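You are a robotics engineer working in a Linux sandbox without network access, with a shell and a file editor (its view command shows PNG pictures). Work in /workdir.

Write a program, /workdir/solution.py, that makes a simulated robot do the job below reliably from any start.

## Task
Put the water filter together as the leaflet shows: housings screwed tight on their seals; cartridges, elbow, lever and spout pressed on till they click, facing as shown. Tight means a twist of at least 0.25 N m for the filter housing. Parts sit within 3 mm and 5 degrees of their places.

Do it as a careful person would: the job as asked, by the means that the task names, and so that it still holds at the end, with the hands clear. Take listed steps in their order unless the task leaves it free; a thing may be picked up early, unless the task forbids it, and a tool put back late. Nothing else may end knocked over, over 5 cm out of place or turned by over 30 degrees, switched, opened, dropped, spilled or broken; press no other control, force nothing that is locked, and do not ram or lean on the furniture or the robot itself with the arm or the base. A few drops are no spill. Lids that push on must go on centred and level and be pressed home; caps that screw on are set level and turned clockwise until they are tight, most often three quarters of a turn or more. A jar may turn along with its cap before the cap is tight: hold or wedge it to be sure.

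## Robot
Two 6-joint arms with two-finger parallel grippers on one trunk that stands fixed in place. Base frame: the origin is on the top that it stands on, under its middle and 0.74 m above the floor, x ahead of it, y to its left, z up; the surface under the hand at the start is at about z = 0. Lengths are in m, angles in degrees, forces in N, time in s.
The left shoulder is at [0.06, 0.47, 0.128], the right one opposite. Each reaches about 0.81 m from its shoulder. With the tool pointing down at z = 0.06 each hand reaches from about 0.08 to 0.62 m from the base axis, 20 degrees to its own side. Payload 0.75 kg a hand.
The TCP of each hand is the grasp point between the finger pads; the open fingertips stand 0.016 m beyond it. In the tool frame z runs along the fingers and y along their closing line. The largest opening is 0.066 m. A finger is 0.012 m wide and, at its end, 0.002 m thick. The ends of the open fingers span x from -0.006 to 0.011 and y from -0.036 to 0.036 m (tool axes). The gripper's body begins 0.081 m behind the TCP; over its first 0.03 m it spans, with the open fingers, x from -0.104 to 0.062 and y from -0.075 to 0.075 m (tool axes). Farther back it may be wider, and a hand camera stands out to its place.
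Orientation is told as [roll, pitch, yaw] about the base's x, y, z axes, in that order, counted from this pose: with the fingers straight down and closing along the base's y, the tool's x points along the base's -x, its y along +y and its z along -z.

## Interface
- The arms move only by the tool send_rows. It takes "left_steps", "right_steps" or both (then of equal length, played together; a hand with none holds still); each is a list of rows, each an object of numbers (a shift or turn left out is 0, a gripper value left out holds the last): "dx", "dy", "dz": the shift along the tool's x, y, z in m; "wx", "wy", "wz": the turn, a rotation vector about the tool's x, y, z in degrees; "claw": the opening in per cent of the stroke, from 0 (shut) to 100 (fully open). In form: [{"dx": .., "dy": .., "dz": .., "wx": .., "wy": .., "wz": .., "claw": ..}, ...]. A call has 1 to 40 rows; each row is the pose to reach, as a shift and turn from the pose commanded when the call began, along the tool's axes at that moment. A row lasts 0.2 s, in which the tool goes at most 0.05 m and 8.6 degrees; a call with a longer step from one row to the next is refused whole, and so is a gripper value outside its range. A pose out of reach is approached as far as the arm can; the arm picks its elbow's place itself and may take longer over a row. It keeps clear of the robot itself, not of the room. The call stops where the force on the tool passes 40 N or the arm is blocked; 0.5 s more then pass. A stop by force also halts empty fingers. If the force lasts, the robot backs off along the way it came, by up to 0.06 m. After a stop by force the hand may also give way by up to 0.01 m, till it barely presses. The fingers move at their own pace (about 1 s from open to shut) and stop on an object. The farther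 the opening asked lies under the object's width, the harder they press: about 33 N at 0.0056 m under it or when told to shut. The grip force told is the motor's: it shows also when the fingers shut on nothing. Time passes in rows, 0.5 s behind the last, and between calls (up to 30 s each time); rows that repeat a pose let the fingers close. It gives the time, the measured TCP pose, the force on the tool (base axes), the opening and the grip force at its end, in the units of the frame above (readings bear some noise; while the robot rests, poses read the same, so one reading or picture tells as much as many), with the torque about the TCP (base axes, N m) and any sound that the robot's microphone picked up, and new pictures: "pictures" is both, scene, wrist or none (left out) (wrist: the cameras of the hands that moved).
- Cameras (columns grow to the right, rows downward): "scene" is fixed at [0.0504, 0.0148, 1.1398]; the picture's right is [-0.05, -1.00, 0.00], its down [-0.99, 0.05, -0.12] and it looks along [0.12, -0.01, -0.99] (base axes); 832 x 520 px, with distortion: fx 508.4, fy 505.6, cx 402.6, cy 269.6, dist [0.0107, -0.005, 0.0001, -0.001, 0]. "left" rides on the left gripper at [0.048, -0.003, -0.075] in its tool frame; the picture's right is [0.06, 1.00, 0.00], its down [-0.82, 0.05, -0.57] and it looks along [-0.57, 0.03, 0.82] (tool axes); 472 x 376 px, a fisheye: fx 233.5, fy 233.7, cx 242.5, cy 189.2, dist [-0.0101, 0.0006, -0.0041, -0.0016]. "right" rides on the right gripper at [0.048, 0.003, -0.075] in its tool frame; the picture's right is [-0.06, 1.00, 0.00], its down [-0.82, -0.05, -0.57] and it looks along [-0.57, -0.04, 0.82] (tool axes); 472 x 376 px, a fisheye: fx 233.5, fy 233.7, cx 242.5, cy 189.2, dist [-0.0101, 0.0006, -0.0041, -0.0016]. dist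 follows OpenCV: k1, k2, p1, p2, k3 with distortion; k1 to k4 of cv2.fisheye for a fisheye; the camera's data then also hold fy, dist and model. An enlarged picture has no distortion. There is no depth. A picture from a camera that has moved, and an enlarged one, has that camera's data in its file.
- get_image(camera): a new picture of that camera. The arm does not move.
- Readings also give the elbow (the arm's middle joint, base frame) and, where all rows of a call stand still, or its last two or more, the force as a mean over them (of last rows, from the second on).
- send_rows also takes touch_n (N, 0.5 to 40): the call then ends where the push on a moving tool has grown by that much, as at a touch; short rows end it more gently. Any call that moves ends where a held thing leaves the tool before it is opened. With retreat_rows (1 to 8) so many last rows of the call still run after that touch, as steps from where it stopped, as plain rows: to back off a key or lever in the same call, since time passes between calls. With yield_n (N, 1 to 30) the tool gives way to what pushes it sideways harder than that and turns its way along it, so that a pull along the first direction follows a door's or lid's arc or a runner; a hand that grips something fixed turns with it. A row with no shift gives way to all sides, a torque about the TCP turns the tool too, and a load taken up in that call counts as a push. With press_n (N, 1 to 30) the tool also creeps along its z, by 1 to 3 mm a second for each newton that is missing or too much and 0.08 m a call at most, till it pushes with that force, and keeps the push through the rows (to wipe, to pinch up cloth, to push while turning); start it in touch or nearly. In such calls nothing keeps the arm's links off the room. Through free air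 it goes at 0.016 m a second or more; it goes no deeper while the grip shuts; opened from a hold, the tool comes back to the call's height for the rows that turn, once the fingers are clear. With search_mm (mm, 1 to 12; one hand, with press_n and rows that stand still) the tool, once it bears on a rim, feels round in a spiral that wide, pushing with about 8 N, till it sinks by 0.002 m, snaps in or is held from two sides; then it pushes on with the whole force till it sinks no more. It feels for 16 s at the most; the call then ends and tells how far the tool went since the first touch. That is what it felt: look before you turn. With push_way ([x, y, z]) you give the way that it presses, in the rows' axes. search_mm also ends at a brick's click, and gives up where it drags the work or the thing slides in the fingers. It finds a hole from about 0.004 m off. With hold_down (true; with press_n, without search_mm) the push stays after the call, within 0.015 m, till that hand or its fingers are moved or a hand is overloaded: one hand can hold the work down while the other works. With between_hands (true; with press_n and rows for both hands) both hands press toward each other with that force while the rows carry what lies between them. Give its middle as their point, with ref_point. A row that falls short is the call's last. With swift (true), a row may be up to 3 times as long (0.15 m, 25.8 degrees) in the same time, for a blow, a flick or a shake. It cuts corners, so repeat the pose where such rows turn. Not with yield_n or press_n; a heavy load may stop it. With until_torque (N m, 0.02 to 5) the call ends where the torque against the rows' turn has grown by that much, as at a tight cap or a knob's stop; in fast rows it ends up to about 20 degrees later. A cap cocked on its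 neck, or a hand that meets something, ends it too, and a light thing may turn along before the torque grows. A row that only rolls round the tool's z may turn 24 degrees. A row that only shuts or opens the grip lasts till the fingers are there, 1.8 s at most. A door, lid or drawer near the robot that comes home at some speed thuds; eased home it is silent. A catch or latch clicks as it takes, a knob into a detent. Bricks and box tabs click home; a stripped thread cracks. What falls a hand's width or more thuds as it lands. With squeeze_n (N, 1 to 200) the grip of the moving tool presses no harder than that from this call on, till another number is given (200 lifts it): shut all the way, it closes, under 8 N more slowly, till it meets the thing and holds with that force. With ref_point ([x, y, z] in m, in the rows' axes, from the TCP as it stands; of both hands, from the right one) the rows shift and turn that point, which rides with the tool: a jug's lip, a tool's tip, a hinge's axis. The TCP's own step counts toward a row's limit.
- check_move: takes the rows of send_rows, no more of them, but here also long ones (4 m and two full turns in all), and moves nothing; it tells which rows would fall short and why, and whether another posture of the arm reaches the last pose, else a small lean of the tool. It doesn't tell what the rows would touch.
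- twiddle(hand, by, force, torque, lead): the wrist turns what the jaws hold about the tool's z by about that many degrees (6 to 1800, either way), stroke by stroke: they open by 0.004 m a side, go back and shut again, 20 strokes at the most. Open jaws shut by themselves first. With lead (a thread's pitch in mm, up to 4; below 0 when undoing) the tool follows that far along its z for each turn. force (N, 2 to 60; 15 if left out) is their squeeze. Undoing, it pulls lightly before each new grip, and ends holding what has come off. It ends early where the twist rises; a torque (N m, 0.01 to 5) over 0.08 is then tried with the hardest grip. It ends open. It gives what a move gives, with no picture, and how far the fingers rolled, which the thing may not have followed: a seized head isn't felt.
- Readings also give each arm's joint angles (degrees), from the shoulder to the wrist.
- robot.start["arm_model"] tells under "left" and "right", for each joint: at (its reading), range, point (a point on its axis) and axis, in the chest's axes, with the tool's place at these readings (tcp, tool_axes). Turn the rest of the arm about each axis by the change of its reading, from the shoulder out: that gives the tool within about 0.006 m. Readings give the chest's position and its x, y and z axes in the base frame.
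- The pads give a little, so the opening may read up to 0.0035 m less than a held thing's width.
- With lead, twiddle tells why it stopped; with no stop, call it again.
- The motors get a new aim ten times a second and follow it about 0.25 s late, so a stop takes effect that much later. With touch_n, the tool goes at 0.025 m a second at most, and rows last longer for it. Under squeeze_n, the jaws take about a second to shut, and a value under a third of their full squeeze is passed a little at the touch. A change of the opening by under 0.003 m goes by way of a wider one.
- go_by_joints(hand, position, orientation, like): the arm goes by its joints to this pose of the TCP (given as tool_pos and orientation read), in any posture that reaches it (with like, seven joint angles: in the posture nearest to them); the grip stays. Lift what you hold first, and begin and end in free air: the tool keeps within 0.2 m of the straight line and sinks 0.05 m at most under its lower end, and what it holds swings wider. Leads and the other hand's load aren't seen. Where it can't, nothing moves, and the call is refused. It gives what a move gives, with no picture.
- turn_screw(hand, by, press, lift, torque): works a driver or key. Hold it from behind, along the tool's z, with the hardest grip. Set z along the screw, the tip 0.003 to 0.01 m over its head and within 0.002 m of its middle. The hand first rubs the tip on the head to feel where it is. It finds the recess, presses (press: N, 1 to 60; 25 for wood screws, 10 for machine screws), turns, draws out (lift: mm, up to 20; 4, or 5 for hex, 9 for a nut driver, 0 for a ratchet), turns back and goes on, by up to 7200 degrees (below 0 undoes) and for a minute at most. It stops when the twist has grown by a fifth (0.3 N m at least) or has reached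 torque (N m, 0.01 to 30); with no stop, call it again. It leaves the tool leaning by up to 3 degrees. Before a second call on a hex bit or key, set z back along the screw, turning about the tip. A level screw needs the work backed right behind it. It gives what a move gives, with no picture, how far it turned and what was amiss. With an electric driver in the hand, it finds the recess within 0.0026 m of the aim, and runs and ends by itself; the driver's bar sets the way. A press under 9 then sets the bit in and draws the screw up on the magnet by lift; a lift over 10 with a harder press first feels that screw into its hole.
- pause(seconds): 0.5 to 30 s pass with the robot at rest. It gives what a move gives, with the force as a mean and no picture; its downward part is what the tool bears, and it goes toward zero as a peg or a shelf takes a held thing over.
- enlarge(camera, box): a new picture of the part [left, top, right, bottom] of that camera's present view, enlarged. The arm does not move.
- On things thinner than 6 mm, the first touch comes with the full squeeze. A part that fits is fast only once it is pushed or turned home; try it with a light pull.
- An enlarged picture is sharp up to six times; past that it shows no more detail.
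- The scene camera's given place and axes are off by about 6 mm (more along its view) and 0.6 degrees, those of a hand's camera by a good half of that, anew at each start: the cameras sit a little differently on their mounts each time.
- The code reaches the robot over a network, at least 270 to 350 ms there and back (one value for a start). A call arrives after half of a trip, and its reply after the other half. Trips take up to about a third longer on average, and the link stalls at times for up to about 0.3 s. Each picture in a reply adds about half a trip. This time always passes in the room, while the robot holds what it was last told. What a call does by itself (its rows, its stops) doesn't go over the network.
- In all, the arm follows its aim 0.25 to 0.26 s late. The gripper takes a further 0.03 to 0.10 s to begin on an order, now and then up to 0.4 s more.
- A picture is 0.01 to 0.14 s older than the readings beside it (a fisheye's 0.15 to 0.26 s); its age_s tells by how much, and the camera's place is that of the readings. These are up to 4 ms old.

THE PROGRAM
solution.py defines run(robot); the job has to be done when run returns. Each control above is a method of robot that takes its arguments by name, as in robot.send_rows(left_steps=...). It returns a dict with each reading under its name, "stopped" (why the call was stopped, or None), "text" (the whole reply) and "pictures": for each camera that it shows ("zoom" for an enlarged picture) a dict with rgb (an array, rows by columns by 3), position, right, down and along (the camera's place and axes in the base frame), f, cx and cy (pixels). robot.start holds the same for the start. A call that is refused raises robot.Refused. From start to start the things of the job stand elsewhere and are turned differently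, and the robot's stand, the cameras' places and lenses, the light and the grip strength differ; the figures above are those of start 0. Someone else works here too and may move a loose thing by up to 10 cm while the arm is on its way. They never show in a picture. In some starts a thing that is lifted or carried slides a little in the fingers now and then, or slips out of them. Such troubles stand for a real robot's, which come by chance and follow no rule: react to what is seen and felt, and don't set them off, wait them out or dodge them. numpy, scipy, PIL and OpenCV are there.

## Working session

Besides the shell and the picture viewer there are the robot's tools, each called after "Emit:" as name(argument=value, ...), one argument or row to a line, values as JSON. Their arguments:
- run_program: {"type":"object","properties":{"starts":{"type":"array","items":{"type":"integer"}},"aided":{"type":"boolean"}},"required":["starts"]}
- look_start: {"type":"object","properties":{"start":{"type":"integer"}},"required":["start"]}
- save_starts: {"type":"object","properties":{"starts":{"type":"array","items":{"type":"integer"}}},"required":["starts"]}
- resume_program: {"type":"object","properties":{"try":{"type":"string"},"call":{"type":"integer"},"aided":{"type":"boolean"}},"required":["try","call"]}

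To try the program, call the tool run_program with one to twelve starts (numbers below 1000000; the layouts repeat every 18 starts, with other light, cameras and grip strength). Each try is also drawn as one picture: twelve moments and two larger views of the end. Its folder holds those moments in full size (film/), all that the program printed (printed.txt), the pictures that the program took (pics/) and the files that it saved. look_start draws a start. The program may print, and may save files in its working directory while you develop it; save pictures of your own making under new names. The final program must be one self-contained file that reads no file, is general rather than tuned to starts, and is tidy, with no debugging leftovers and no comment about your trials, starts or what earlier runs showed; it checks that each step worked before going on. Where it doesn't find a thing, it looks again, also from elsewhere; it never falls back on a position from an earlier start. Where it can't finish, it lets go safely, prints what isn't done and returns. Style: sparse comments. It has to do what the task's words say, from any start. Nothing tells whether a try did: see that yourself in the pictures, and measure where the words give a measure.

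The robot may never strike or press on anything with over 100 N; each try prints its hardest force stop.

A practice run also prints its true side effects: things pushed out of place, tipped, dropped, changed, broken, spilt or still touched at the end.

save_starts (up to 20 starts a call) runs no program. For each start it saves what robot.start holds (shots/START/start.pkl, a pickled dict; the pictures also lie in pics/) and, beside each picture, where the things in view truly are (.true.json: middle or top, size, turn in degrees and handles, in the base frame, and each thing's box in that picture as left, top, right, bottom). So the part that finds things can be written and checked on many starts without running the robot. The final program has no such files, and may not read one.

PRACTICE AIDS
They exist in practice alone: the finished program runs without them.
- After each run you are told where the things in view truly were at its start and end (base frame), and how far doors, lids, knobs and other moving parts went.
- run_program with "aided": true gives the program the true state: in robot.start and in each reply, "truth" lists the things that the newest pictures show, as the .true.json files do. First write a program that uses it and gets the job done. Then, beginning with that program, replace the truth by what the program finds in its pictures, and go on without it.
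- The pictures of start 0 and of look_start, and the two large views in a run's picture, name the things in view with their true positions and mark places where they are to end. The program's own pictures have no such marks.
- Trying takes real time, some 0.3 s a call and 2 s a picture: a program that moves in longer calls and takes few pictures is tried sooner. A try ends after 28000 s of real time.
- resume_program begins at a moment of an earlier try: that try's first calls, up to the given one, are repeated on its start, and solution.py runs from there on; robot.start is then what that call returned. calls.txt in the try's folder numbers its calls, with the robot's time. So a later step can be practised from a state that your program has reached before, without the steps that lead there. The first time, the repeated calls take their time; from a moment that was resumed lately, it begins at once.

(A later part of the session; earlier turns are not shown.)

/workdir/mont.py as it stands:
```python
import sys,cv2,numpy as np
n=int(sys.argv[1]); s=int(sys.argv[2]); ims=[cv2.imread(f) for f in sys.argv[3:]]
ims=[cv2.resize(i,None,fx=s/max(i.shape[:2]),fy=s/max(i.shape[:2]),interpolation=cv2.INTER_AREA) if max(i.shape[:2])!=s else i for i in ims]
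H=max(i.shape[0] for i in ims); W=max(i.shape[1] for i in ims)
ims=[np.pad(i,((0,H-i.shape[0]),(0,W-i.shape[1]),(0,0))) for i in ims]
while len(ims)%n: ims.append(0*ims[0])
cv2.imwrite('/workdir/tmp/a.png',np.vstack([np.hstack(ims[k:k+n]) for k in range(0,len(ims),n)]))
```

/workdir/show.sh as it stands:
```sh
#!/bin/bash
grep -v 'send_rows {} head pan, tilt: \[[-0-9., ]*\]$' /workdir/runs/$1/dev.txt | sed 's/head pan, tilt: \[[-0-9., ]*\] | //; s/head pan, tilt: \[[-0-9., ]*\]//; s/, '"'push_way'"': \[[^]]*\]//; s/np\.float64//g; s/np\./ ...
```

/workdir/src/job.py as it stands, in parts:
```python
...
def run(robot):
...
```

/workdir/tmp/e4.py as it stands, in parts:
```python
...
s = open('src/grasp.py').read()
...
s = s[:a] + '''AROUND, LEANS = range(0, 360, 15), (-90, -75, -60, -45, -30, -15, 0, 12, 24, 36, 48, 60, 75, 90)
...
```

```bash
cd /workdir; ./show.sh 025_start85 | sed -n '/PLAN sediment/,/DONE carbon/p' | grep -vE 'sweep|review|rank' | cut -c1-170 | head -130
```

```text
[364 784s] PLAN sediment cartridge left True 0.15 row 5 lean 17 15 yaw 0
[368 800s]   sight sediment 1.0 150 [1.4,-0.2,-0.5] [0.0,0.1,-0.2] est-true [2.3,-0.8,-0.9] yaw 5.8/112 tilt 1.9/0
[372 805s]   sight sediment 1.0 150 [-0.9,0.5,0.1] [0.7,0.8,-0.7] est-true [1.4,-0.3,-0.8] yaw 125.1/112 tilt 1.0/0
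[374 809s]   width 35.6
[375 811s] DEVDROP sediment 7
[376 815s] send_rows {} heard: thud
[377 817s] TROUBLE the sediment slipped out of the fingers
[383 828s]   inspect base (True_,(0.88),184,'[-1.2,1.0,-0.1] [-0.0,-0.1,-0.4]')
[403 871s]   bore -1 1.03
[403 871s]   bore -1 1.02
[403 871s]   inspect sediment True est-true [3.2,-0.6,-2.8] yaw -0.4/179 tilt 92.0/90
[413 893s]   inspect spout True est-true [1.5,2.7,-1.3] yaw -93.2/-93 tilt 1.8/2
[414 911s]   natural plan ('left',int64(13),(2.9),False_)
[414 911s]   forced rough 39
[414 911s] PLAN sediment cartridge left False -13.84 row 39 lean 13 0 yaw 131
[418 922s]   sight sediment 0.95 274 [0.7,2.2,-4.0] [0.5,2.4,0.1] est-true [3.9,1.6,-6.5] yaw -0.3/179 tilt 92.5/90
[423 928s]   sight sediment 1.0 259 [-1.2,2.4,4.9] [-1.5,-0.5,-0.4] est-true [2.7,3.9,-2.0] yaw 4.5/179 tilt 91.0/90
[429 939s]   width 35.8
[445 970s]   bore -1 0.65
[445 970s]   bore -1 0.76
[445 970s]   inspect sediment True est-true [1.1,-1.6,-3.9] yaw 39.2/-144 tilt 91.1/90
[445 970s] PLAN sediment cartridge left True 2.22 row 13 lean 2 90 yaw -0
[449 987s]   sight sediment 1.0 234 [-0.9,5.9,2.4] [-0.3,0.8,0.7] est-true [0.2,4.2,-1.7] yaw 40.8/-144 tilt 91.3/90
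[454 993s]   sight sediment 1.0 258 [0.0,-0.3,0.4] [-0.3,-0.3,-0.1] est-true [0.2,3.9,-1.3] yaw 92.7/-144 tilt 91.0/90
[457 999s]   width 34.5
[464 1014s]   base 0.00/0 anchor 0.92/456 [1.0,1.1,-0.9] [-0.0,-0.0,0.2]
[464 1014s]   match 7 0.71 ['98','94','-89','95','-59','94','91'] ['0.69/247','0.87/69']
[464 1014s]   measure [0.0,-0.0,2.7] [-1.1,-0.2,-0.3] est-true [1.4,0.8,0.5] yaw -95.5/-153 tilt 1.1/1
[469 1020s]   base 0.00/0 anchor 0.94/432 [0.9,1.0,-0.8] [-0.0,-0.1,0.2]
[469 1020s]   match 7 0.71 ['102','102','-84','25','-1','90','16'] ['0.64/235','0.83/73']
[469 1020s]   measure [0.2,-0.1,0.3] [-0.0,-0.1,-0.1] est-true [1.4,0.6,0.4] yaw -95.7/-153 tilt 0.4/0
[471 1028s]   hover [-0.1,-0.5,16.1] [0.1,0.2,-0.4]
[472 1030s]   lowered 0 [1.3,-0.7,7.7] [0.0,-0.1,-0.1] F [1,-1,7] T [0.44,0.11,0.12] []
[473 1032s]   press 2 [1.2,-1.6,5.2] [-0.8,-0.4,0.0] F [-3,0,9] T [-0.06,0.03,0.04] []
[474 1034s]   press 5 [1.4,-1.1,4.2] [-0.5,-0.1,0.1] F [2,-2,10] T [-0.46,0.01,-0.26] []
[475 1036s] send_rows {} heard: snap
[475 1036s]   press 8 [1.2,0.0,0.5] [0.4,-0.3,0.2] F [6,-4,10] T [-0.53,-0.13,-0.19] ['snap']
[476 1038s] send_rows {} left hand out of reach,approached as far as the arm can: row 1 (row 1: the arm can't take that pose from this posture; short by 0.0 m and 3.0 deg
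[481 1041s]   base 0.64/104 anchor 0.38/370 [1.0,4.2,-1.0] [0.2,0.1,0.2]
[481 1041s]   match 1 0.00 ['-79'] ['0.43/187']
[485 1053s]   base 0.42/508 anchor 0.42/508 [3.3,28.5,-0.2] [0.0,-0.0,0.0]
[485 1053s] TROUBLE the base is not where it was
[491 1068s]   inspect base (False_,(0.4),187,'[2.4,6.1,0.3] [0.1,-0.0,0.1]')
[494 1071s]   inspect base (True_,(0.81),165,'[7.5,62.0,0.2] [0.1,0.0,0.1]')
[506 1094s] STROKE left 6 0 1.5
[509 1099s]   sight sediment 0.84 61 [-1.6,-0.1,-2.5] [-0.8,0.7,1.1] est-true [2.1,-0.5,-1.8] yaw -94.5/-153 tilt 0.5/0
[515 1107s]   sight sediment 0.9 89 [-0.5,-0.5,1.1] [-0.5,0.6,0.2] est-true [1.6,-1.0,-0.7] yaw -94.3/-153 tilt 1.2/0
[521 1118s]   width 35.5
[526 1125s]   base 0.93/383 anchor 0.93/383 [-0.3,0.2,0.2] [0.2,0.1,-0.1]
[526 1125s]   match 1 0.85 ['32'] ['0.85/80']
[526 1125s]   check sediment cartridge 1.0 tilt 1.4 yaw -45.9 TRUE mid [-48.9,30.9,99.0] yaw -58 tilt 2
[526 1125s] DONE sediment cartridge
[526 1125s] PLAN carbon cartridge left True 0.44 row 4 lean 30 30 yaw 0
[530 1133s]   sight carbon 0.96 332 [-0.6,-2.2,-0.3] [0.3,-0.3,0.1] est-true [2.0,-0.7,-1.9] yaw -0.1/-108 tilt 0.3/0
[536 1140s]   sight carbon 0.97 150 [0.2,-0.9,0.2] [-0.5,-0.3,0.2] est-true [2.2,-1.6,-1.8] yaw -104.9/-108 tilt 0.3/0
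[542 1151s]   width 36.2
[549 1166s]   base 0.95/171 anchor 0.91/371 [0.7,0.9,0.8] [-0.1,0.2,0.1]
[549 1166s]   match 1 0.93 ['133'] ['0.89/151','0.98/109']
[549 1166s]   measure [1.1,2.7,-0.8] [2.3,-0.5,-0.6] est-true [2.2,2.6,-1.4] yaw 158.6/153 tilt 2.5/1
[558 1176s]   base 0.98/137 anchor 0.92/355 [0.9,1.1,0.6] [-0.2,0.1,0.1]
[558 1176s]   match 1 0.93 ['138'] ['0.90/156','0.98/109']
[558 1176s]   measure [0.6,0.6,0.3] [0.4,-0.2,-0.0] est-true [2.0,2.2,-1.9] yaw 158.6/153 tilt 0.4/3
[562 1184s]   hover [-0.2,0.7,16.7] [0.2,0.3,0.1]
[563 1187s]   lowered 0 [-1.3,-4.4,11.7] [-0.5,-0.6,-0.4] F [2,-6,10] T [0.42,0.22,0.15] []
[564 1188s]   lowered 1 [-0.8,-4.7,11.7] [-0.5,-0.8,-0.5] F [3,-8,11] T [0.16,-0.01,0.15] []
[569 1191s]   base 1.00/144 anchor 0.91/360 [0.7,0.7,0.4] [-0.2,0.1,0.1]
[569 1191s]   match 1 0.94 ['140'] ['0.91/158','0.98/110']
[569 1191s]   measure [-0.7,0.7,0.4] [0.5,0.6,-0.0] est-true [2.2,3.2,-2.6] yaw 158.2/152 tilt 1.0/2
[571 1196s]   hover [0.7,-0.2,16.2] [-0.2,-0.3,-0.1]
[572 1200s]   lowered 0 [1.8,-1.3,11.7] [-0.5,-0.9,0.1] F [2,-5,10] T [0.44,0.23,0.14] []
[573 1201s]   lowered 1 [1.8,-1.4,11.7] [-0.4,-0.9,-0.4] F [-2,4,7] T [-0.1,-0.29,-0.02] []
[578 1203s]   base 1.00/143 anchor 0.92/358 [0.9,0.7,0.6] [-0.2,-0.0,0.1]
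[578 1203s]   match 1 0.91 ['135'] ['0.87/159','0.98/111']
[578 1203s]   measure [-0.6,0.8,-0.6] [0.6,0.5,-0.0] est-true [2.7,2.7,-1.9] yaw 158.1/152 tilt 1.3/3
[581 1210s]   hover [1.1,-0.2,16.5] [-0.2,-0.0,0.1]
[582 1214s]   lowered 0 [3.1,-0.9,11.2] [-0.5,-0.4,0.0] F [0,-2,10] T [0.4,0.27,0.13] []
[583 1216s]   lowered 1 [3.3,-1.0,11.2] [-0.5,-0.5,-0.1] F [-4,10,5] T [-0.33,-0.26,-0.14] []
[588 1218s]   base 0.96/117 anchor 0.91/351 [0.5,0.3,0.1] [-0.2,0.1,0.1]
[588 1218s]   match 1 0.93 ['137'] ['0.90/154','0.97/112']
[588 1218s]   measure [-1.0,1.0,0.4] [0.6,0.8,-0.1] est-true [1.9,2.8,-1.8] yaw 158.1/152 tilt 1.3/3
[593 1228s]   hover [-2.4,-0.0,17.3] [-0.4,-0.1,-0.2]
[594 1231s]   lowered 0 [1.4,-1.8,11.5] [-0.7,-0.8,-0.5] F [2,-7,14] T [0.49,0.17,0.17] []
[595 1233s]   lowered 1 [1.6,-2.0,11.5] [-0.8,-0.9,-0.3] F [2,1,10] T [-0.28,-0.08,-0.11] []
[600 1236s]   base 0.97/133 anchor 0.93/376 [0.7,0.9,0.2] [-0.2,0.0,0.1]
[600 1236s]   match 1 0.92 ['138'] ['0.89/160','0.97/112']
[600 1236s]   measure [-1.4,0.9,-0.1] [0.7,1.1,-0.1] est-true [2.5,3.6,-2.3] yaw 157.8/151 tilt 1.9/3
[609 1246s]   base 1.00/92 anchor 0.90/353 [0.3,0.8,0.2] [-0.3,0.0,0.2]
[609 1246s]   match 1 0.93 ['140'] ['0.89/160','0.98/111']
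[609 1246s]   measure [0.3,0.0,-1.0] [0.1,-0.0,-0.0] est-true [2.6,2.9,-2.6] yaw 158.0/151 tilt 0.9/3
[612 1253s]   hover [0.2,-1.1,16.7] [0.1,-0.1,-0.0]
[613 1256s]   lowered 0 [2.2,-3.4,10.7] [-0.4,-0.5,-0.1] F [2,-3,9] T [0.5,0.23,0.2] []
[614 1258s]   lowered 1 [3.0,-3.8,10.5] [-0.4,-0.8,-0.3] F [-1,4,6] T [-0.42,-0.42,-0.23] []
[619 1260s]   base 0.98/93 anchor 0.93/354 [0.5,0.8,0.1] [-0.2,0.1,0.2]
[619 1260s]   match 1 0.94 ['142'] ['0.92/159','0.97/112']
[619 1260s]   measure [-1.0,0.9,0.8] [0.4,0.5,-0.1] est-true [2.1,3.2,-2.6] yaw 157.6/151 tilt 1.1/3
[624 1270s]   hover [1.0,1.7,17.9] [-0.3,-0.0,0.1]
[625 1273s]   lowered 0 [1.2,-1.4,11.2] [-0.6,-0.7,-0.3] F [2,-5,12] T [0.47,0.22,0.19] []
[626 1275s]   lowered 1 [1.4,-1.5,11.2] [-0.6,-0.7,-0.6] F [-2,6,5] T [-0.48,-0.3,-0.19] []
[631 1278s]   base 1.00/90 anchor 0.92/364 [0.7,0.8,0.1] [-0.3,0.0,0.2]
[631 1278s]   match 1 0.94 ['141'] ['0.90/157','0.98/112']
[631 1278s]   measure [-1.2,-0.0,0.3] [0.0,0.9,0.1] est-true [2.4,2.9,-2.5] yaw 157.8/150 tilt 1.2/3
[634 1285s]   hover [-1.7,-1.6,17.1] [0.4,-0.0,0.3]
[635 1287s]   lowered 0 [2.1,-4.7,11.5] [-0.5,-1.1,-0.5] F [4,-9,12] T [0.56,0.14,0.21] []
[636 1289s]   lowered 1 [1.9,-4.5,11.5] [-0.7,-1.0,-0.5] F [6,-13,13] T [0.34,-0.25,0.11] []
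[637 1292s] TROUBLE the carbon does not go in
[644 1312s]   inspect base (True_,(0.95),179,'[0.6,-0.2,0.2] [0.0,-0.1,0.3]')
[651 1325s] PLAN carbon cartridge left True 1.39 row 4 lean 47 30 yaw 0
[657 1335s]   base 0.86/267 anchor 0.92/416 [-0.6,0.6,1.7] [-0.2,0.1,-0.2]
[657 1335s]   match 1 0.93 ['142'] ['0.91/160','0.96/115']
[657 1335s]   measure [-3.1,3.2,-0.0] [2.2,1.7,2.7] est-true [3.0,1.5,-0.7] yaw 56.7/47 tilt 6.7/7
[666 1346s]   base 0.98/235 anchor 0.94/424 [-0.5,0.5,1.3] [-0.2,0.1,-0.2]
[666 1346s]   match 1 0.94 ['150'] ['0.92/170','0.97/114']
[666 1346s]   measure [0.2,0.1,0.7] [-0.0,0.0,0.1] est-true [2.7,0.7,-0.7] yaw 56.5/46 tilt 0.4/0
[667 1350s]   hover [-0.3,-0.1,16.5] [0.1,0.0,0.0]
[668 1354s]   lowered 0 [-0.6,-0.6,6.3] [-0.3,0.1,0.2] F [6,-6,7] T [0.31,0.23,-0.19] []
[669 1356s]   press 2 [-0.8,-0.9,3.8] [-0.4,0.2,0.2] F [7,-3,12] T [0.34,0.44,-0.2] []
[670 1357s]   press 5 [-0.9,-0.9,3.3] [-0.4,-0.0,0.0] F [-2,2,10] T [0.08,0.26,-0.06] []
[671 1359s] send_rows {} heard: snap
[671 1359s]   press 8 [-0.7,-0.9,-0.3] [0.1,0.1,-0.2] F [-12,11,6] T [-0.41,-0.11,0.27] ['snap']
[677 1364s]   base 0.99/396 anchor 0.93/459 [-0.5,-1.6,1.6] [0.3,0.0,-0.3]
[677 1364s]   match 1 0.93 ['327'] ['0.94/251','0.93/368']
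[677 1364s]   check carbon cartridge 0.8 tilt 0.5 yaw 150.8 TRUE mid [50.6,29.5,98.0] yaw 141 tilt 1
[677 1364s] DONE carbon cartridge
```

```bash
cd /workdir; d=runs/025_start85; python mont.py 4 480 $d/o0559_measure0.jpg $d/o0559_measure1.jpg $d/o0601_measure0.jpg $d/o0601_measure1.jpg $d/o0632_measure0.jpg $d/o0632_measure1.jpg $d/o0667_measure0.jpg $d/o0667_measure1.jpg; ./show.sh 024_start74 | sed -n '/PLAN carbon/,/DONE carbon/p' | grep -E 'PLAN|measure|lowered 0|TROUBLE|base ' | cut -c1-150 | head -50
```

```text
[1270 2808s] PLAN carbon cartridge left True 0.14 row 6 lean 0 0 yaw 0
[1284 2839s] TROUBLE the carbon slipped out of the fingers
[1289 2848s]   inspect base (True_,(0.89),170,'[-0.2,-0.5,0.3] [-0.1,-0.0,-0.2]')
[1397 3091s] PLAN carbon cartridge left True 1.07 row 11 lean 29 60 yaw -0
[1417 3126s]   base 0.81/268 anchor 0.93/367 [0.4,0.8,0.9] [0.3,0.0,0.3]
[1417 3126s]   measure [1.0,3.2,-1.3] [0.4,0.3,-0.7] est-true [-2.1,-2.1,0.5] yaw -14.9/166 tilt 1.3/179
[1424 3133s]   base 0.79/256 anchor 0.94/364 [0.3,1.0,1.2] [0.3,0.1,0.3]
[1424 3133s]   measure [-0.1,-0.2,-0.2] [-0.1,0.1,-0.3] est-true [-1.3,-1.2,0.2] yaw -15.2/166 tilt 0.7/179
[1430 3147s]   lowered 0 [0.5,-2.2,12.6] [-0.8,0.1,0.6] F [-2,1,12] T [0.33,0.07,0.23] []
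[1436 3151s]   base 0.83/280 anchor 0.93/368 [0.3,0.8,1.1] [0.4,0.1,0.3]
[1436 3151s]   measure [0.8,1.6,0.2] [1.1,-0.4,-0.3] est-true [-1.8,-1.6,-0.1] yaw -15.6/166 tilt 1.4/178
[1441 3163s]   lowered 0 [0.2,-3.5,12.8] [-0.9,-0.1,0.3] F [0,1,13] T [0.2,0.17,-0.05] []
[1447 3167s]   base 0.81/267 anchor 0.94/369 [0.2,1.0,1.1] [0.4,0.1,0.3]
[1447 3167s]   measure [-0.1,1.1,0.4] [0.8,-0.1,-0.3] est-true [-1.5,-1.9,-0.1] yaw -16.2/166 tilt 1.2/178
[1451 3177s]   lowered 0 [1.7,-3.9,12.8] [-1.1,0.2,-0.2] F [1,2,15] T [0.08,0.29,-0.28] []
[1457 3181s]   base 0.79/255 anchor 0.93/369 [0.2,1.0,1.0] [0.4,0.1,0.3]
[1457 3181s]   measure [0.5,1.5,0.1] [0.9,-0.3,-0.3] est-true [-1.4,-1.7,0.8] yaw -16.4/166 tilt 1.2/178
[1463 3194s]   lowered 0 [1.0,-2.9,12.7] [-0.8,-0.1,0.6] F [-1,0,15] T [0.36,0.18,0.16] []
[1469 3198s]   base 0.80/274 anchor 0.94/369 [0.4,0.8,1.1] [0.4,0.1,0.3]
[1469 3198s]   measure [0.3,1.3,0.0] [0.8,-0.2,-0.0] est-true [-1.8,-1.6,-0.0] yaw -16.8/165 tilt 1.5/178
[1476 3208s]   base 0.77/249 anchor 0.93/372 [0.5,0.7,1.2] [0.3,0.1,0.3]
[1476 3208s]   measure [-0.3,-0.2,0.1] [-0.1,0.1,-0.0] est-true [-1.3,-1.9,0.7] yaw -17.0/165 tilt 0.9/180
[1480 3220s]   lowered 0 [1.8,-4.3,12.6] [-0.9,-0.1,0.7] F [-2,0,15] T [0.38,0.15,0.22] []
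[1486 3224s]   base 0.79/258 anchor 0.93/369 [0.6,0.6,1.1] [0.4,0.1,0.3]
[1486 3224s]   measure [0.3,1.8,0.2] [1.1,-0.3,-0.0] est-true [-1.5,-1.6,-0.1] yaw -17.3/165 tilt 1.5/178
[1489 3234s]   lowered 0 [1.5,-1.1,12.8] [-0.9,0.1,0.5] F [1,3,13] T [0.11,0.34,-0.32] []
[1495 3239s]   base 0.78/262 anchor 0.94/371 [0.5,0.4,1.1] [0.4,0.1,0.3]
[1495 3239s]   measure [0.4,1.0,0.2] [0.7,-0.2,-0.1] est-true [-1.6,-2.0,0.9] yaw -17.6/165 tilt 0.8/178
[1502 3247s]   base 0.79/252 anchor 0.93/372 [0.4,0.6,1.1] [0.3,0.1,0.3]
[1502 3247s]   measure [-0.2,-0.5,0.0] [-0.0,-0.0,-0.1] est-true [-1.1,-1.6,1.1] yaw -17.6/165 tilt 0.1/179
[1508 3262s]   lowered 0 [-1.4,-5.1,12.9] [-1.1,0.4,0.1] F [3,2,13] T [0.1,0.23,-0.32] []
[1510 3266s] TROUBLE the carbon does not go in
[1516 3283s]   inspect base (True_,(0.95),197,'[-0.1,-0.1,0.3] [0.1,0.0,0.4]')
[1559 3368s] PLAN carbon cartridge left True 2.92 row 11 lean 48 60 yaw 0
[1565 3379s]   base 0.76/236 anchor 0.94/437 [-0.1,-1.6,-0.7] [0.3,0.1,0.3]
[1565 3379s]   measure [1.1,2.5,-0.1] [2.0,-0.7,-0.5] est-true [-1.7,-2.0,1.1] yaw -16.2/167 tilt 8.1/172
[1574 3390s]   base 0.81/219 anchor 0.93/407 [0.2,-1.6,-0.9] [0.4,0.1,0.3]
[1574 3390s]   measure [0.2,0.3,0.5] [-0.1,-0.0,-0.2] est-true [-2.2,-1.3,1.1] yaw -16.6/167 tilt 0.3/180
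[1576 3399s]   lowered 0 [2.0,-3.0,12.7] [-0.7,-0.2,0.4] F [-2,1,12] T [0.4,0.07,0.17] []
[1582 3404s]   base 0.84/223 anchor 0.93/401 [0.3,-1.9,-0.9] [0.5,0.1,0.2]
[1582 3404s]   measure [0.3,2.5,0.6] [1.7,-0.3,-0.0] est-true [-1.9,-1.5,0.6] yaw -16.8/167 tilt 2.0/178
[1587 3417s]   lowered 0 [1.1,-3.5,13.1] [-1.2,0.0,0.3] F [1,2,12] T [0.07,0.22,-0.3] []
[1593 3421s]   base 0.82/231 anchor 0.94/408 [0.2,-1.6,-1.0] [0.4,0.1,0.3]
[1593 3421s]   measure [1.0,1.8,-0.0] [1.5,-0.5,-0.1] est-true [-2.2,-2.0,0.4] yaw -17.1/166 tilt 1.9/178
[1598 3434s]   lowered 0 [3.5,-3.0,13.0] [-1.0,-0.2,0.2] F [2,3,11] T [0.05,0.25,-0.3] []
[1604 3439s]   base 0.83/211 anchor 0.94/403 [-0.2,-2.1,-1.0] [0.4,0.2,0.3]
[1604 3439s]   measure [0.5,2.6,0.2] [1.5,-0.3,-0.1] est-true [-2.0,-1.2,0.4] yaw -17.3/166 tilt 1.9/178
[1608 3451s]   lowered 0 [-0.5,-2.2,12.9] [-0.9,-0.0,0.7] F [-2,2,14] T [0.46,0.08,0.16] []
[1614 3455s]   base 0.79/222 anchor 0.88/410 [-0.0,-2.1,-1.0] [0.5,0.2,0.1]
[1614 3455s]   measure [0.2,2.0,0.0] [1.4,-0.2,0.1] est-true [-1.3,-1.7,1.3] yaw -17.5/166 tilt 1.8/178
```

View /workdir/tmp/a.png

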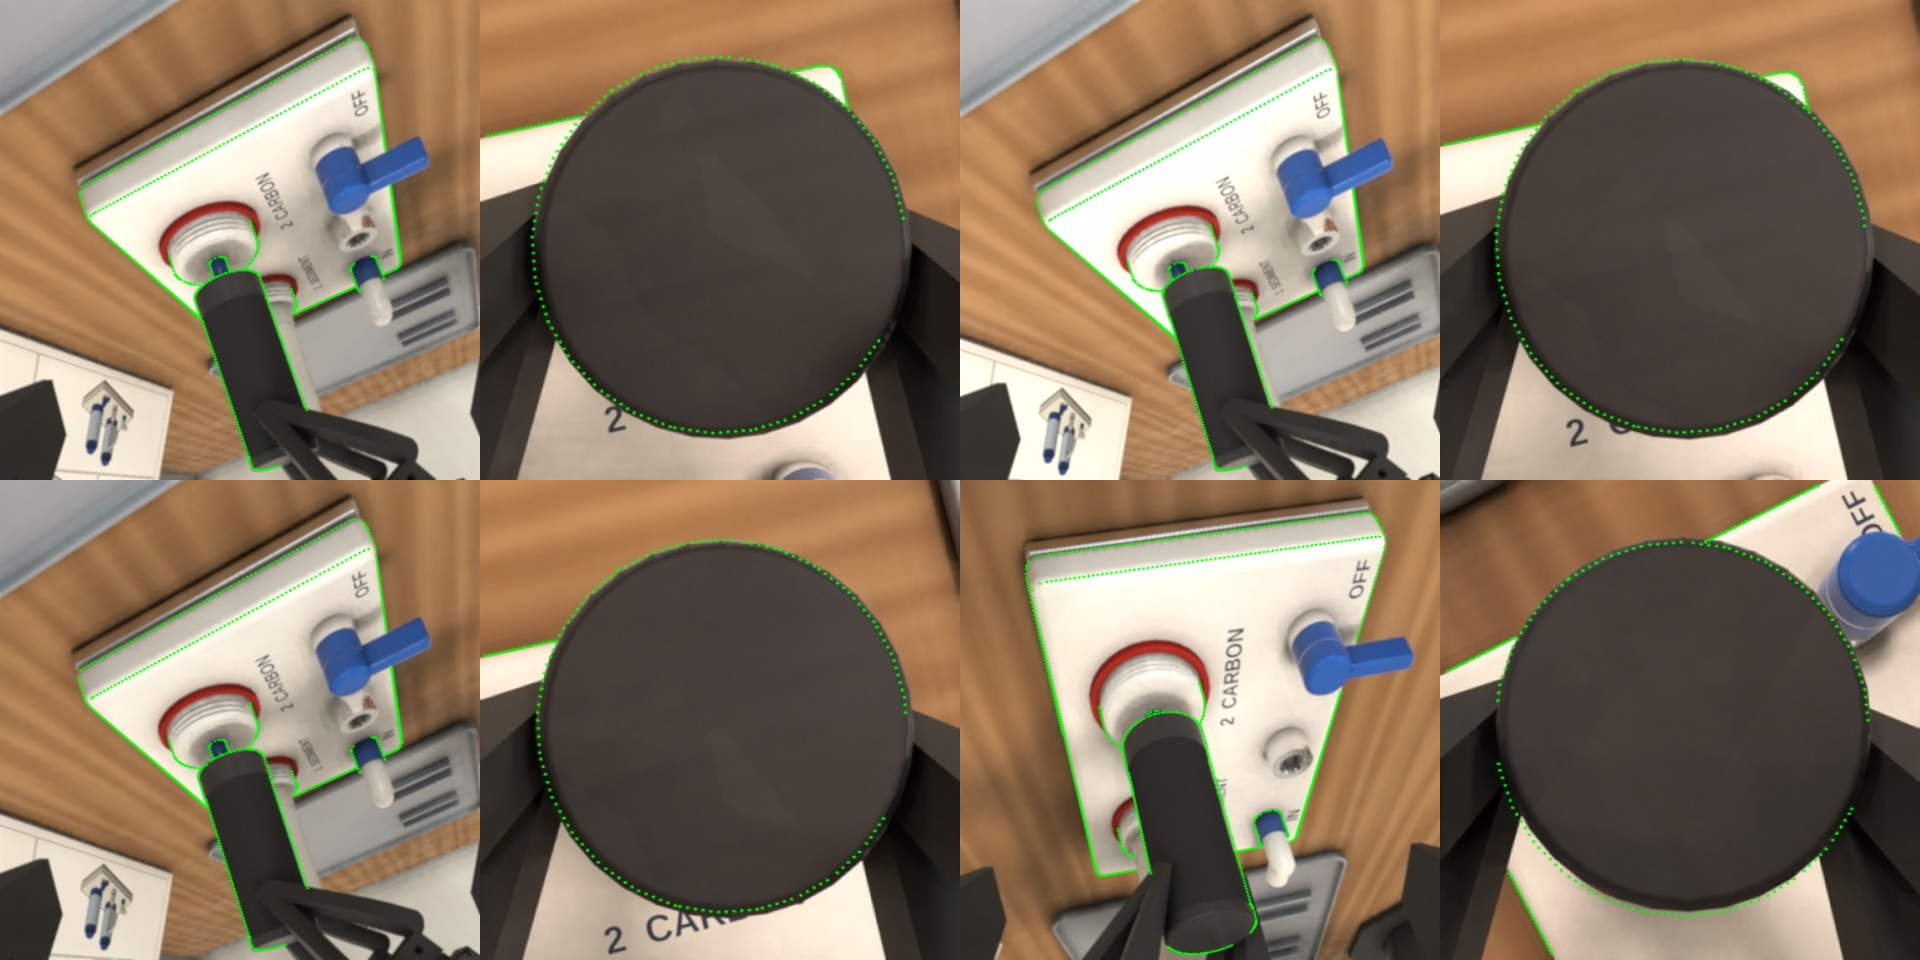

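```bash
cd /workdir; ls runs/025_start90/o*measure* | tail -4; ls runs/024_start80/o*measure* | tail -4; python mont.py 4 480 $(ls runs/025_start90/o*measure* | tail -2) $(ls runs/024_start80/o*measure* | tail -2) $(ls runs/025_start89/o*measure* | tail -2) $(ls runs/025_start86/o*measure* | tail -2) $(ls runs/025_start91/o*measure* | tail -2) $(ls runs/025_start85/o*measure* | tail -2)
```

```text
runs/025_start90/o0989_measure0.jpg
runs/025_start90/o0989_measure1.jpg
runs/025_start90/o0995_measure0.jpg
runs/025_start90/o0995_measure1.jpg
runs/024_start80/o0949_measure0.jpg
runs/024_start80/o0949_measure1.jpg
runs/024_start80/o0955_measure0.jpg
runs/024_start80/o0955_measure1.jpg
```

View /workdir/tmp/a.png

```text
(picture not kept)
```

```bash
cd /workdir; cat > t41.py <<'E'
import glob,re,collections,subprocess
ENT=['seal','elbow','lever','sediment','carbon','housing','spout']
R=collections.defaultdict(list)
for d in sorted(glob.glob('runs/02[2-9]_start*')):
    L=subprocess.run(['./show.sh',d[5:]],capture_output=True,text=True).stdout.split('\n'); kind=None; seq=[]
    for l in L:
        m=re.search(r'PLAN (.*) (left|right) ',l)
        if m: kind=[k for k in ENT if k in m[1]][0]
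        m=re.search(r'press (\d+) \[(\S+),(\S+),(\S+)\] \[',l)
        if m:
            if m[1]=='2': seq=[]; R[kind].append(seq)
            seq.append(m[4]+('*' if l.endswith("'snap']") else ''))
for k in R:
    print(k,collections.Counter(len(s) for s in R[k]))
    print('   ',[' '.join(s) for s in R[k] if len(s)>3 or not s[-1].endswith('*') or any(float(x)<-1 for x in s[:-1])])
E
python t41.py; for s in 84 85 86 87 88 89 90 91; do echo $s; ./show.sh 025_start$s | grep -E 'turn |check (first|second) h' | awk '{printf "%s ", ($3=="turn")? $4"/"substr($5,1,1)"/"gensub(/.*,(.*)\]/,"\\1",1,$9)"/"$10 : "["$6"]\n"}' | awk '{n=split($0,a," "); s=""; for(i=(n>5?n-4:1);i<=n;i++) s=s" "a[i]; print "  "s}'; done
```

```text
elbow Counter({1: 32, 2: 4, 3: 2})
    ['-1.6 -2.1 -3.2*', '-1.1 -2.5*']
lever Counter({1: 30, 7: 1, 6: 1, 4: 1, 5: 1})
    ['2.0 2.1 2.0 1.8 1.4 1.3 1.1', '1.9 1.8 1.7 1.6 1.7 1.4', '-1.7 -2.7 -2.6 -2.8*', '1.4 1.3 1.2 1.0 0.6*']
sediment Counter({3: 20, 2: 12, 1: 4, 4: 2})
    ['4.4 4.2 3.7 -0.7*', '-3.7 -7.0', '-6.0', '-6.1', '3.7 3.6 2.6 -0.9*']
carbon Counter({3: 16, 2: 13, 1: 4, 4: 3})
    ['3.5 2.6 2.3 -1.7*', '3.3 1.5 0.7 -0.5*', '4.2 3.9 3.2 -0.3*']
spout Counter({1: 30, 2: 7, 3: 1, 6: 1})
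    ['4.8 2.4 2.1 -1.5 -4.1 -10.3', '-3.4 -6.4']
84
   [8.7]
   -135/F/0.2/0.6 -135/F/0.21/0.6 -135/F/0.23/0.6 [6.1]
   -150/F/0.21/0.6 -150/F/0.24/0.6 -150/F/0.21/0.6 [2.4]
   -135/F/0.17/0.53 -102/T/-0.5/0.53 -109/F/0.83/0.53 -116/F/1.21/0.53 [0.4]
   [8.8]
   -210/F/0.05/0.39 -210/F/0.1/0.39 [5.1]
   -210/F/0.1/0.39 -210/F/0.07/0.39 [1.5]
   -6/T/-0.06/0.39 -13/F/0.08/0.39 -45/T/-0.63/0.39 -52/F/1.01/0.39 [-0.1]
  
85
   [8.5]
   -225/F/0.07/0.39 -225/F/0.09/0.39 [5.6]
   -225/F/0.07/0.39 -225/F/0.06/0.39 [1.9]
   -189/T/-0.16/0.39 -196/F/0.43/0.39 -203/F/0.53/0.39 [0.4]
   [8.6]
   -120/F/0.24/0.6 -120/F/0.27/0.6 -120/F/0.3/0.6 -120/F/0.3/0.6 [3.4]
   -120/F/0.27/0.6 -120/F/0.29/0.6 -120/F/0.29/0.6 -120/F/0.31/0.6 [0.5]
   -117/T/-0.62/0.6 -124/F/0.95/0.6 [-0.5]
  
86
   [8.4]
   -195/F/0.07/0.39 -195/F/0.13/0.39 -195/F/0.09/0.39 [4.0]
   -195/F/0.04/0.39 -111/T/-0.35/0.39 -118/F/0.45/0.39 -125/F/0.45/0.39 [-0.6]
   [8.4]
   -135/F/0.21/0.53 -135/F/0.19/0.53 -135/F/0.18/0.53 [5.2]
   -150/F/0.25/0.6 -150/F/0.25/0.6 -150/F/0.27/0.6 [1.7]
   -82/F/0.5/0.6 -84/T/-0.4/0.6 -91/F/0.79/0.6 -98/F/0.63/0.6 [0.4]
  
87
   [9.8]
   -150/F/0.2/0.53 -150/F/0.19/0.53 -150/F/0.17/0.53 [5.4]
   -150/F/0.23/0.53 -150/F/0.19/0.53 -150/F/0.23/0.53 [1.6]
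   -185/T/-0.13/0.39 -192/F/0.42/0.39 -199/F/0.4/0.39 [-0.2]
   [9.3]
   -225/F/0.11/0.39 -225/F/0.07/0.39 [5.5]
   -195/F/0.07/0.39 -195/F/0.12/0.39 -195/F/0.06/0.39 [0.6]
   -57/T/-0.55/0.39 -64/F/0.78/0.39 [0.6]
  
88
   [9.5]
   -180/F/0.16/0.46 -180/F/0.09/0.46 -180/F/0.11/0.46 [4.0]
   -195/F/0.13/0.46 -195/F/0.12/0.46 -162/T/-0.7/0.46 -169/F/0.92/0.46 [-0.8]
   [9.1]
   -210/F/0.09/0.39 -210/F/0.1/0.39 [5.7]
   -195/F/0.11/0.39 -195/F/0.1/0.39 -195/F/0.1/0.39 [1.0]
   -84/T/-0.33/0.39 -91/F/0.51/0.39 -98/F/0.62/0.39 [-0.1]
  
89
   [8.7]
   -210/F/0.07/0.39 -210/F/0.07/0.39 [5.3]
   -210/F/0.06/0.39 -210/F/0.09/0.39 [1.8]
   -210/F/0.1/0.39 -32/T/-0.36/0.39 -39/F/0.85/0.39 [-0.9]
   [7.7]
   -225/F/0.07/0.39 -225/F/0.06/0.39 [4.1]
   -225/F/0.04/0.39 -225/F/0.06/0.39 [0.4]
   -192/T/-0.22/0.39 -199/F/0.61/0.39 -206/F/0.5/0.39 [-1.2]
  
90
   [9.4]
   -150/F/0.21/0.53 -150/F/0.16/0.53 -150/F/0.19/0.53 [5.7]
   -150/F/0.18/0.53 -150/F/0.2/0.53 -150/F/0.18/0.53 [1.8]
   -198/T/-0.43/0.39 -205/F/0.8/0.39 [0.1]
   [9.4]
   -210/F/0.05/0.39 -210/F/0.1/0.39 [5.9]
   -210/F/0.1/0.39 -210/F/0.1/0.39 [2.4]
   -210/F/0.12/0.39 -46/T/-0.66/0.39 -53/F/0.82/0.39 [0.1]
  
91
   [8.6]
   -210/F/0.12/0.39 -210/F/0.1/0.39 [5.5]
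   -210/F/0.07/0.39 -210/F/0.08/0.39 [2.0]
   -210/F/0.07/0.39 -38/T/-0.29/0.39 -45/F/1.08/0.39 [-0.7]
   [8.5]
   -120/F/0.3/0.6 -120/F/0.32/0.6 -120/F/0.29/0.6 -120/F/0.26/0.6 [5.0]
   -135/F/0.32/0.6 -135/F/0.28/0.6 -135/F/0.3/0.6 [1.6]
   -72/F/0.43/0.6 -82/T/-0.37/0.6 -89/F/0.69/0.6 -96/F/0.8/0.6 [-0.5]
  
```

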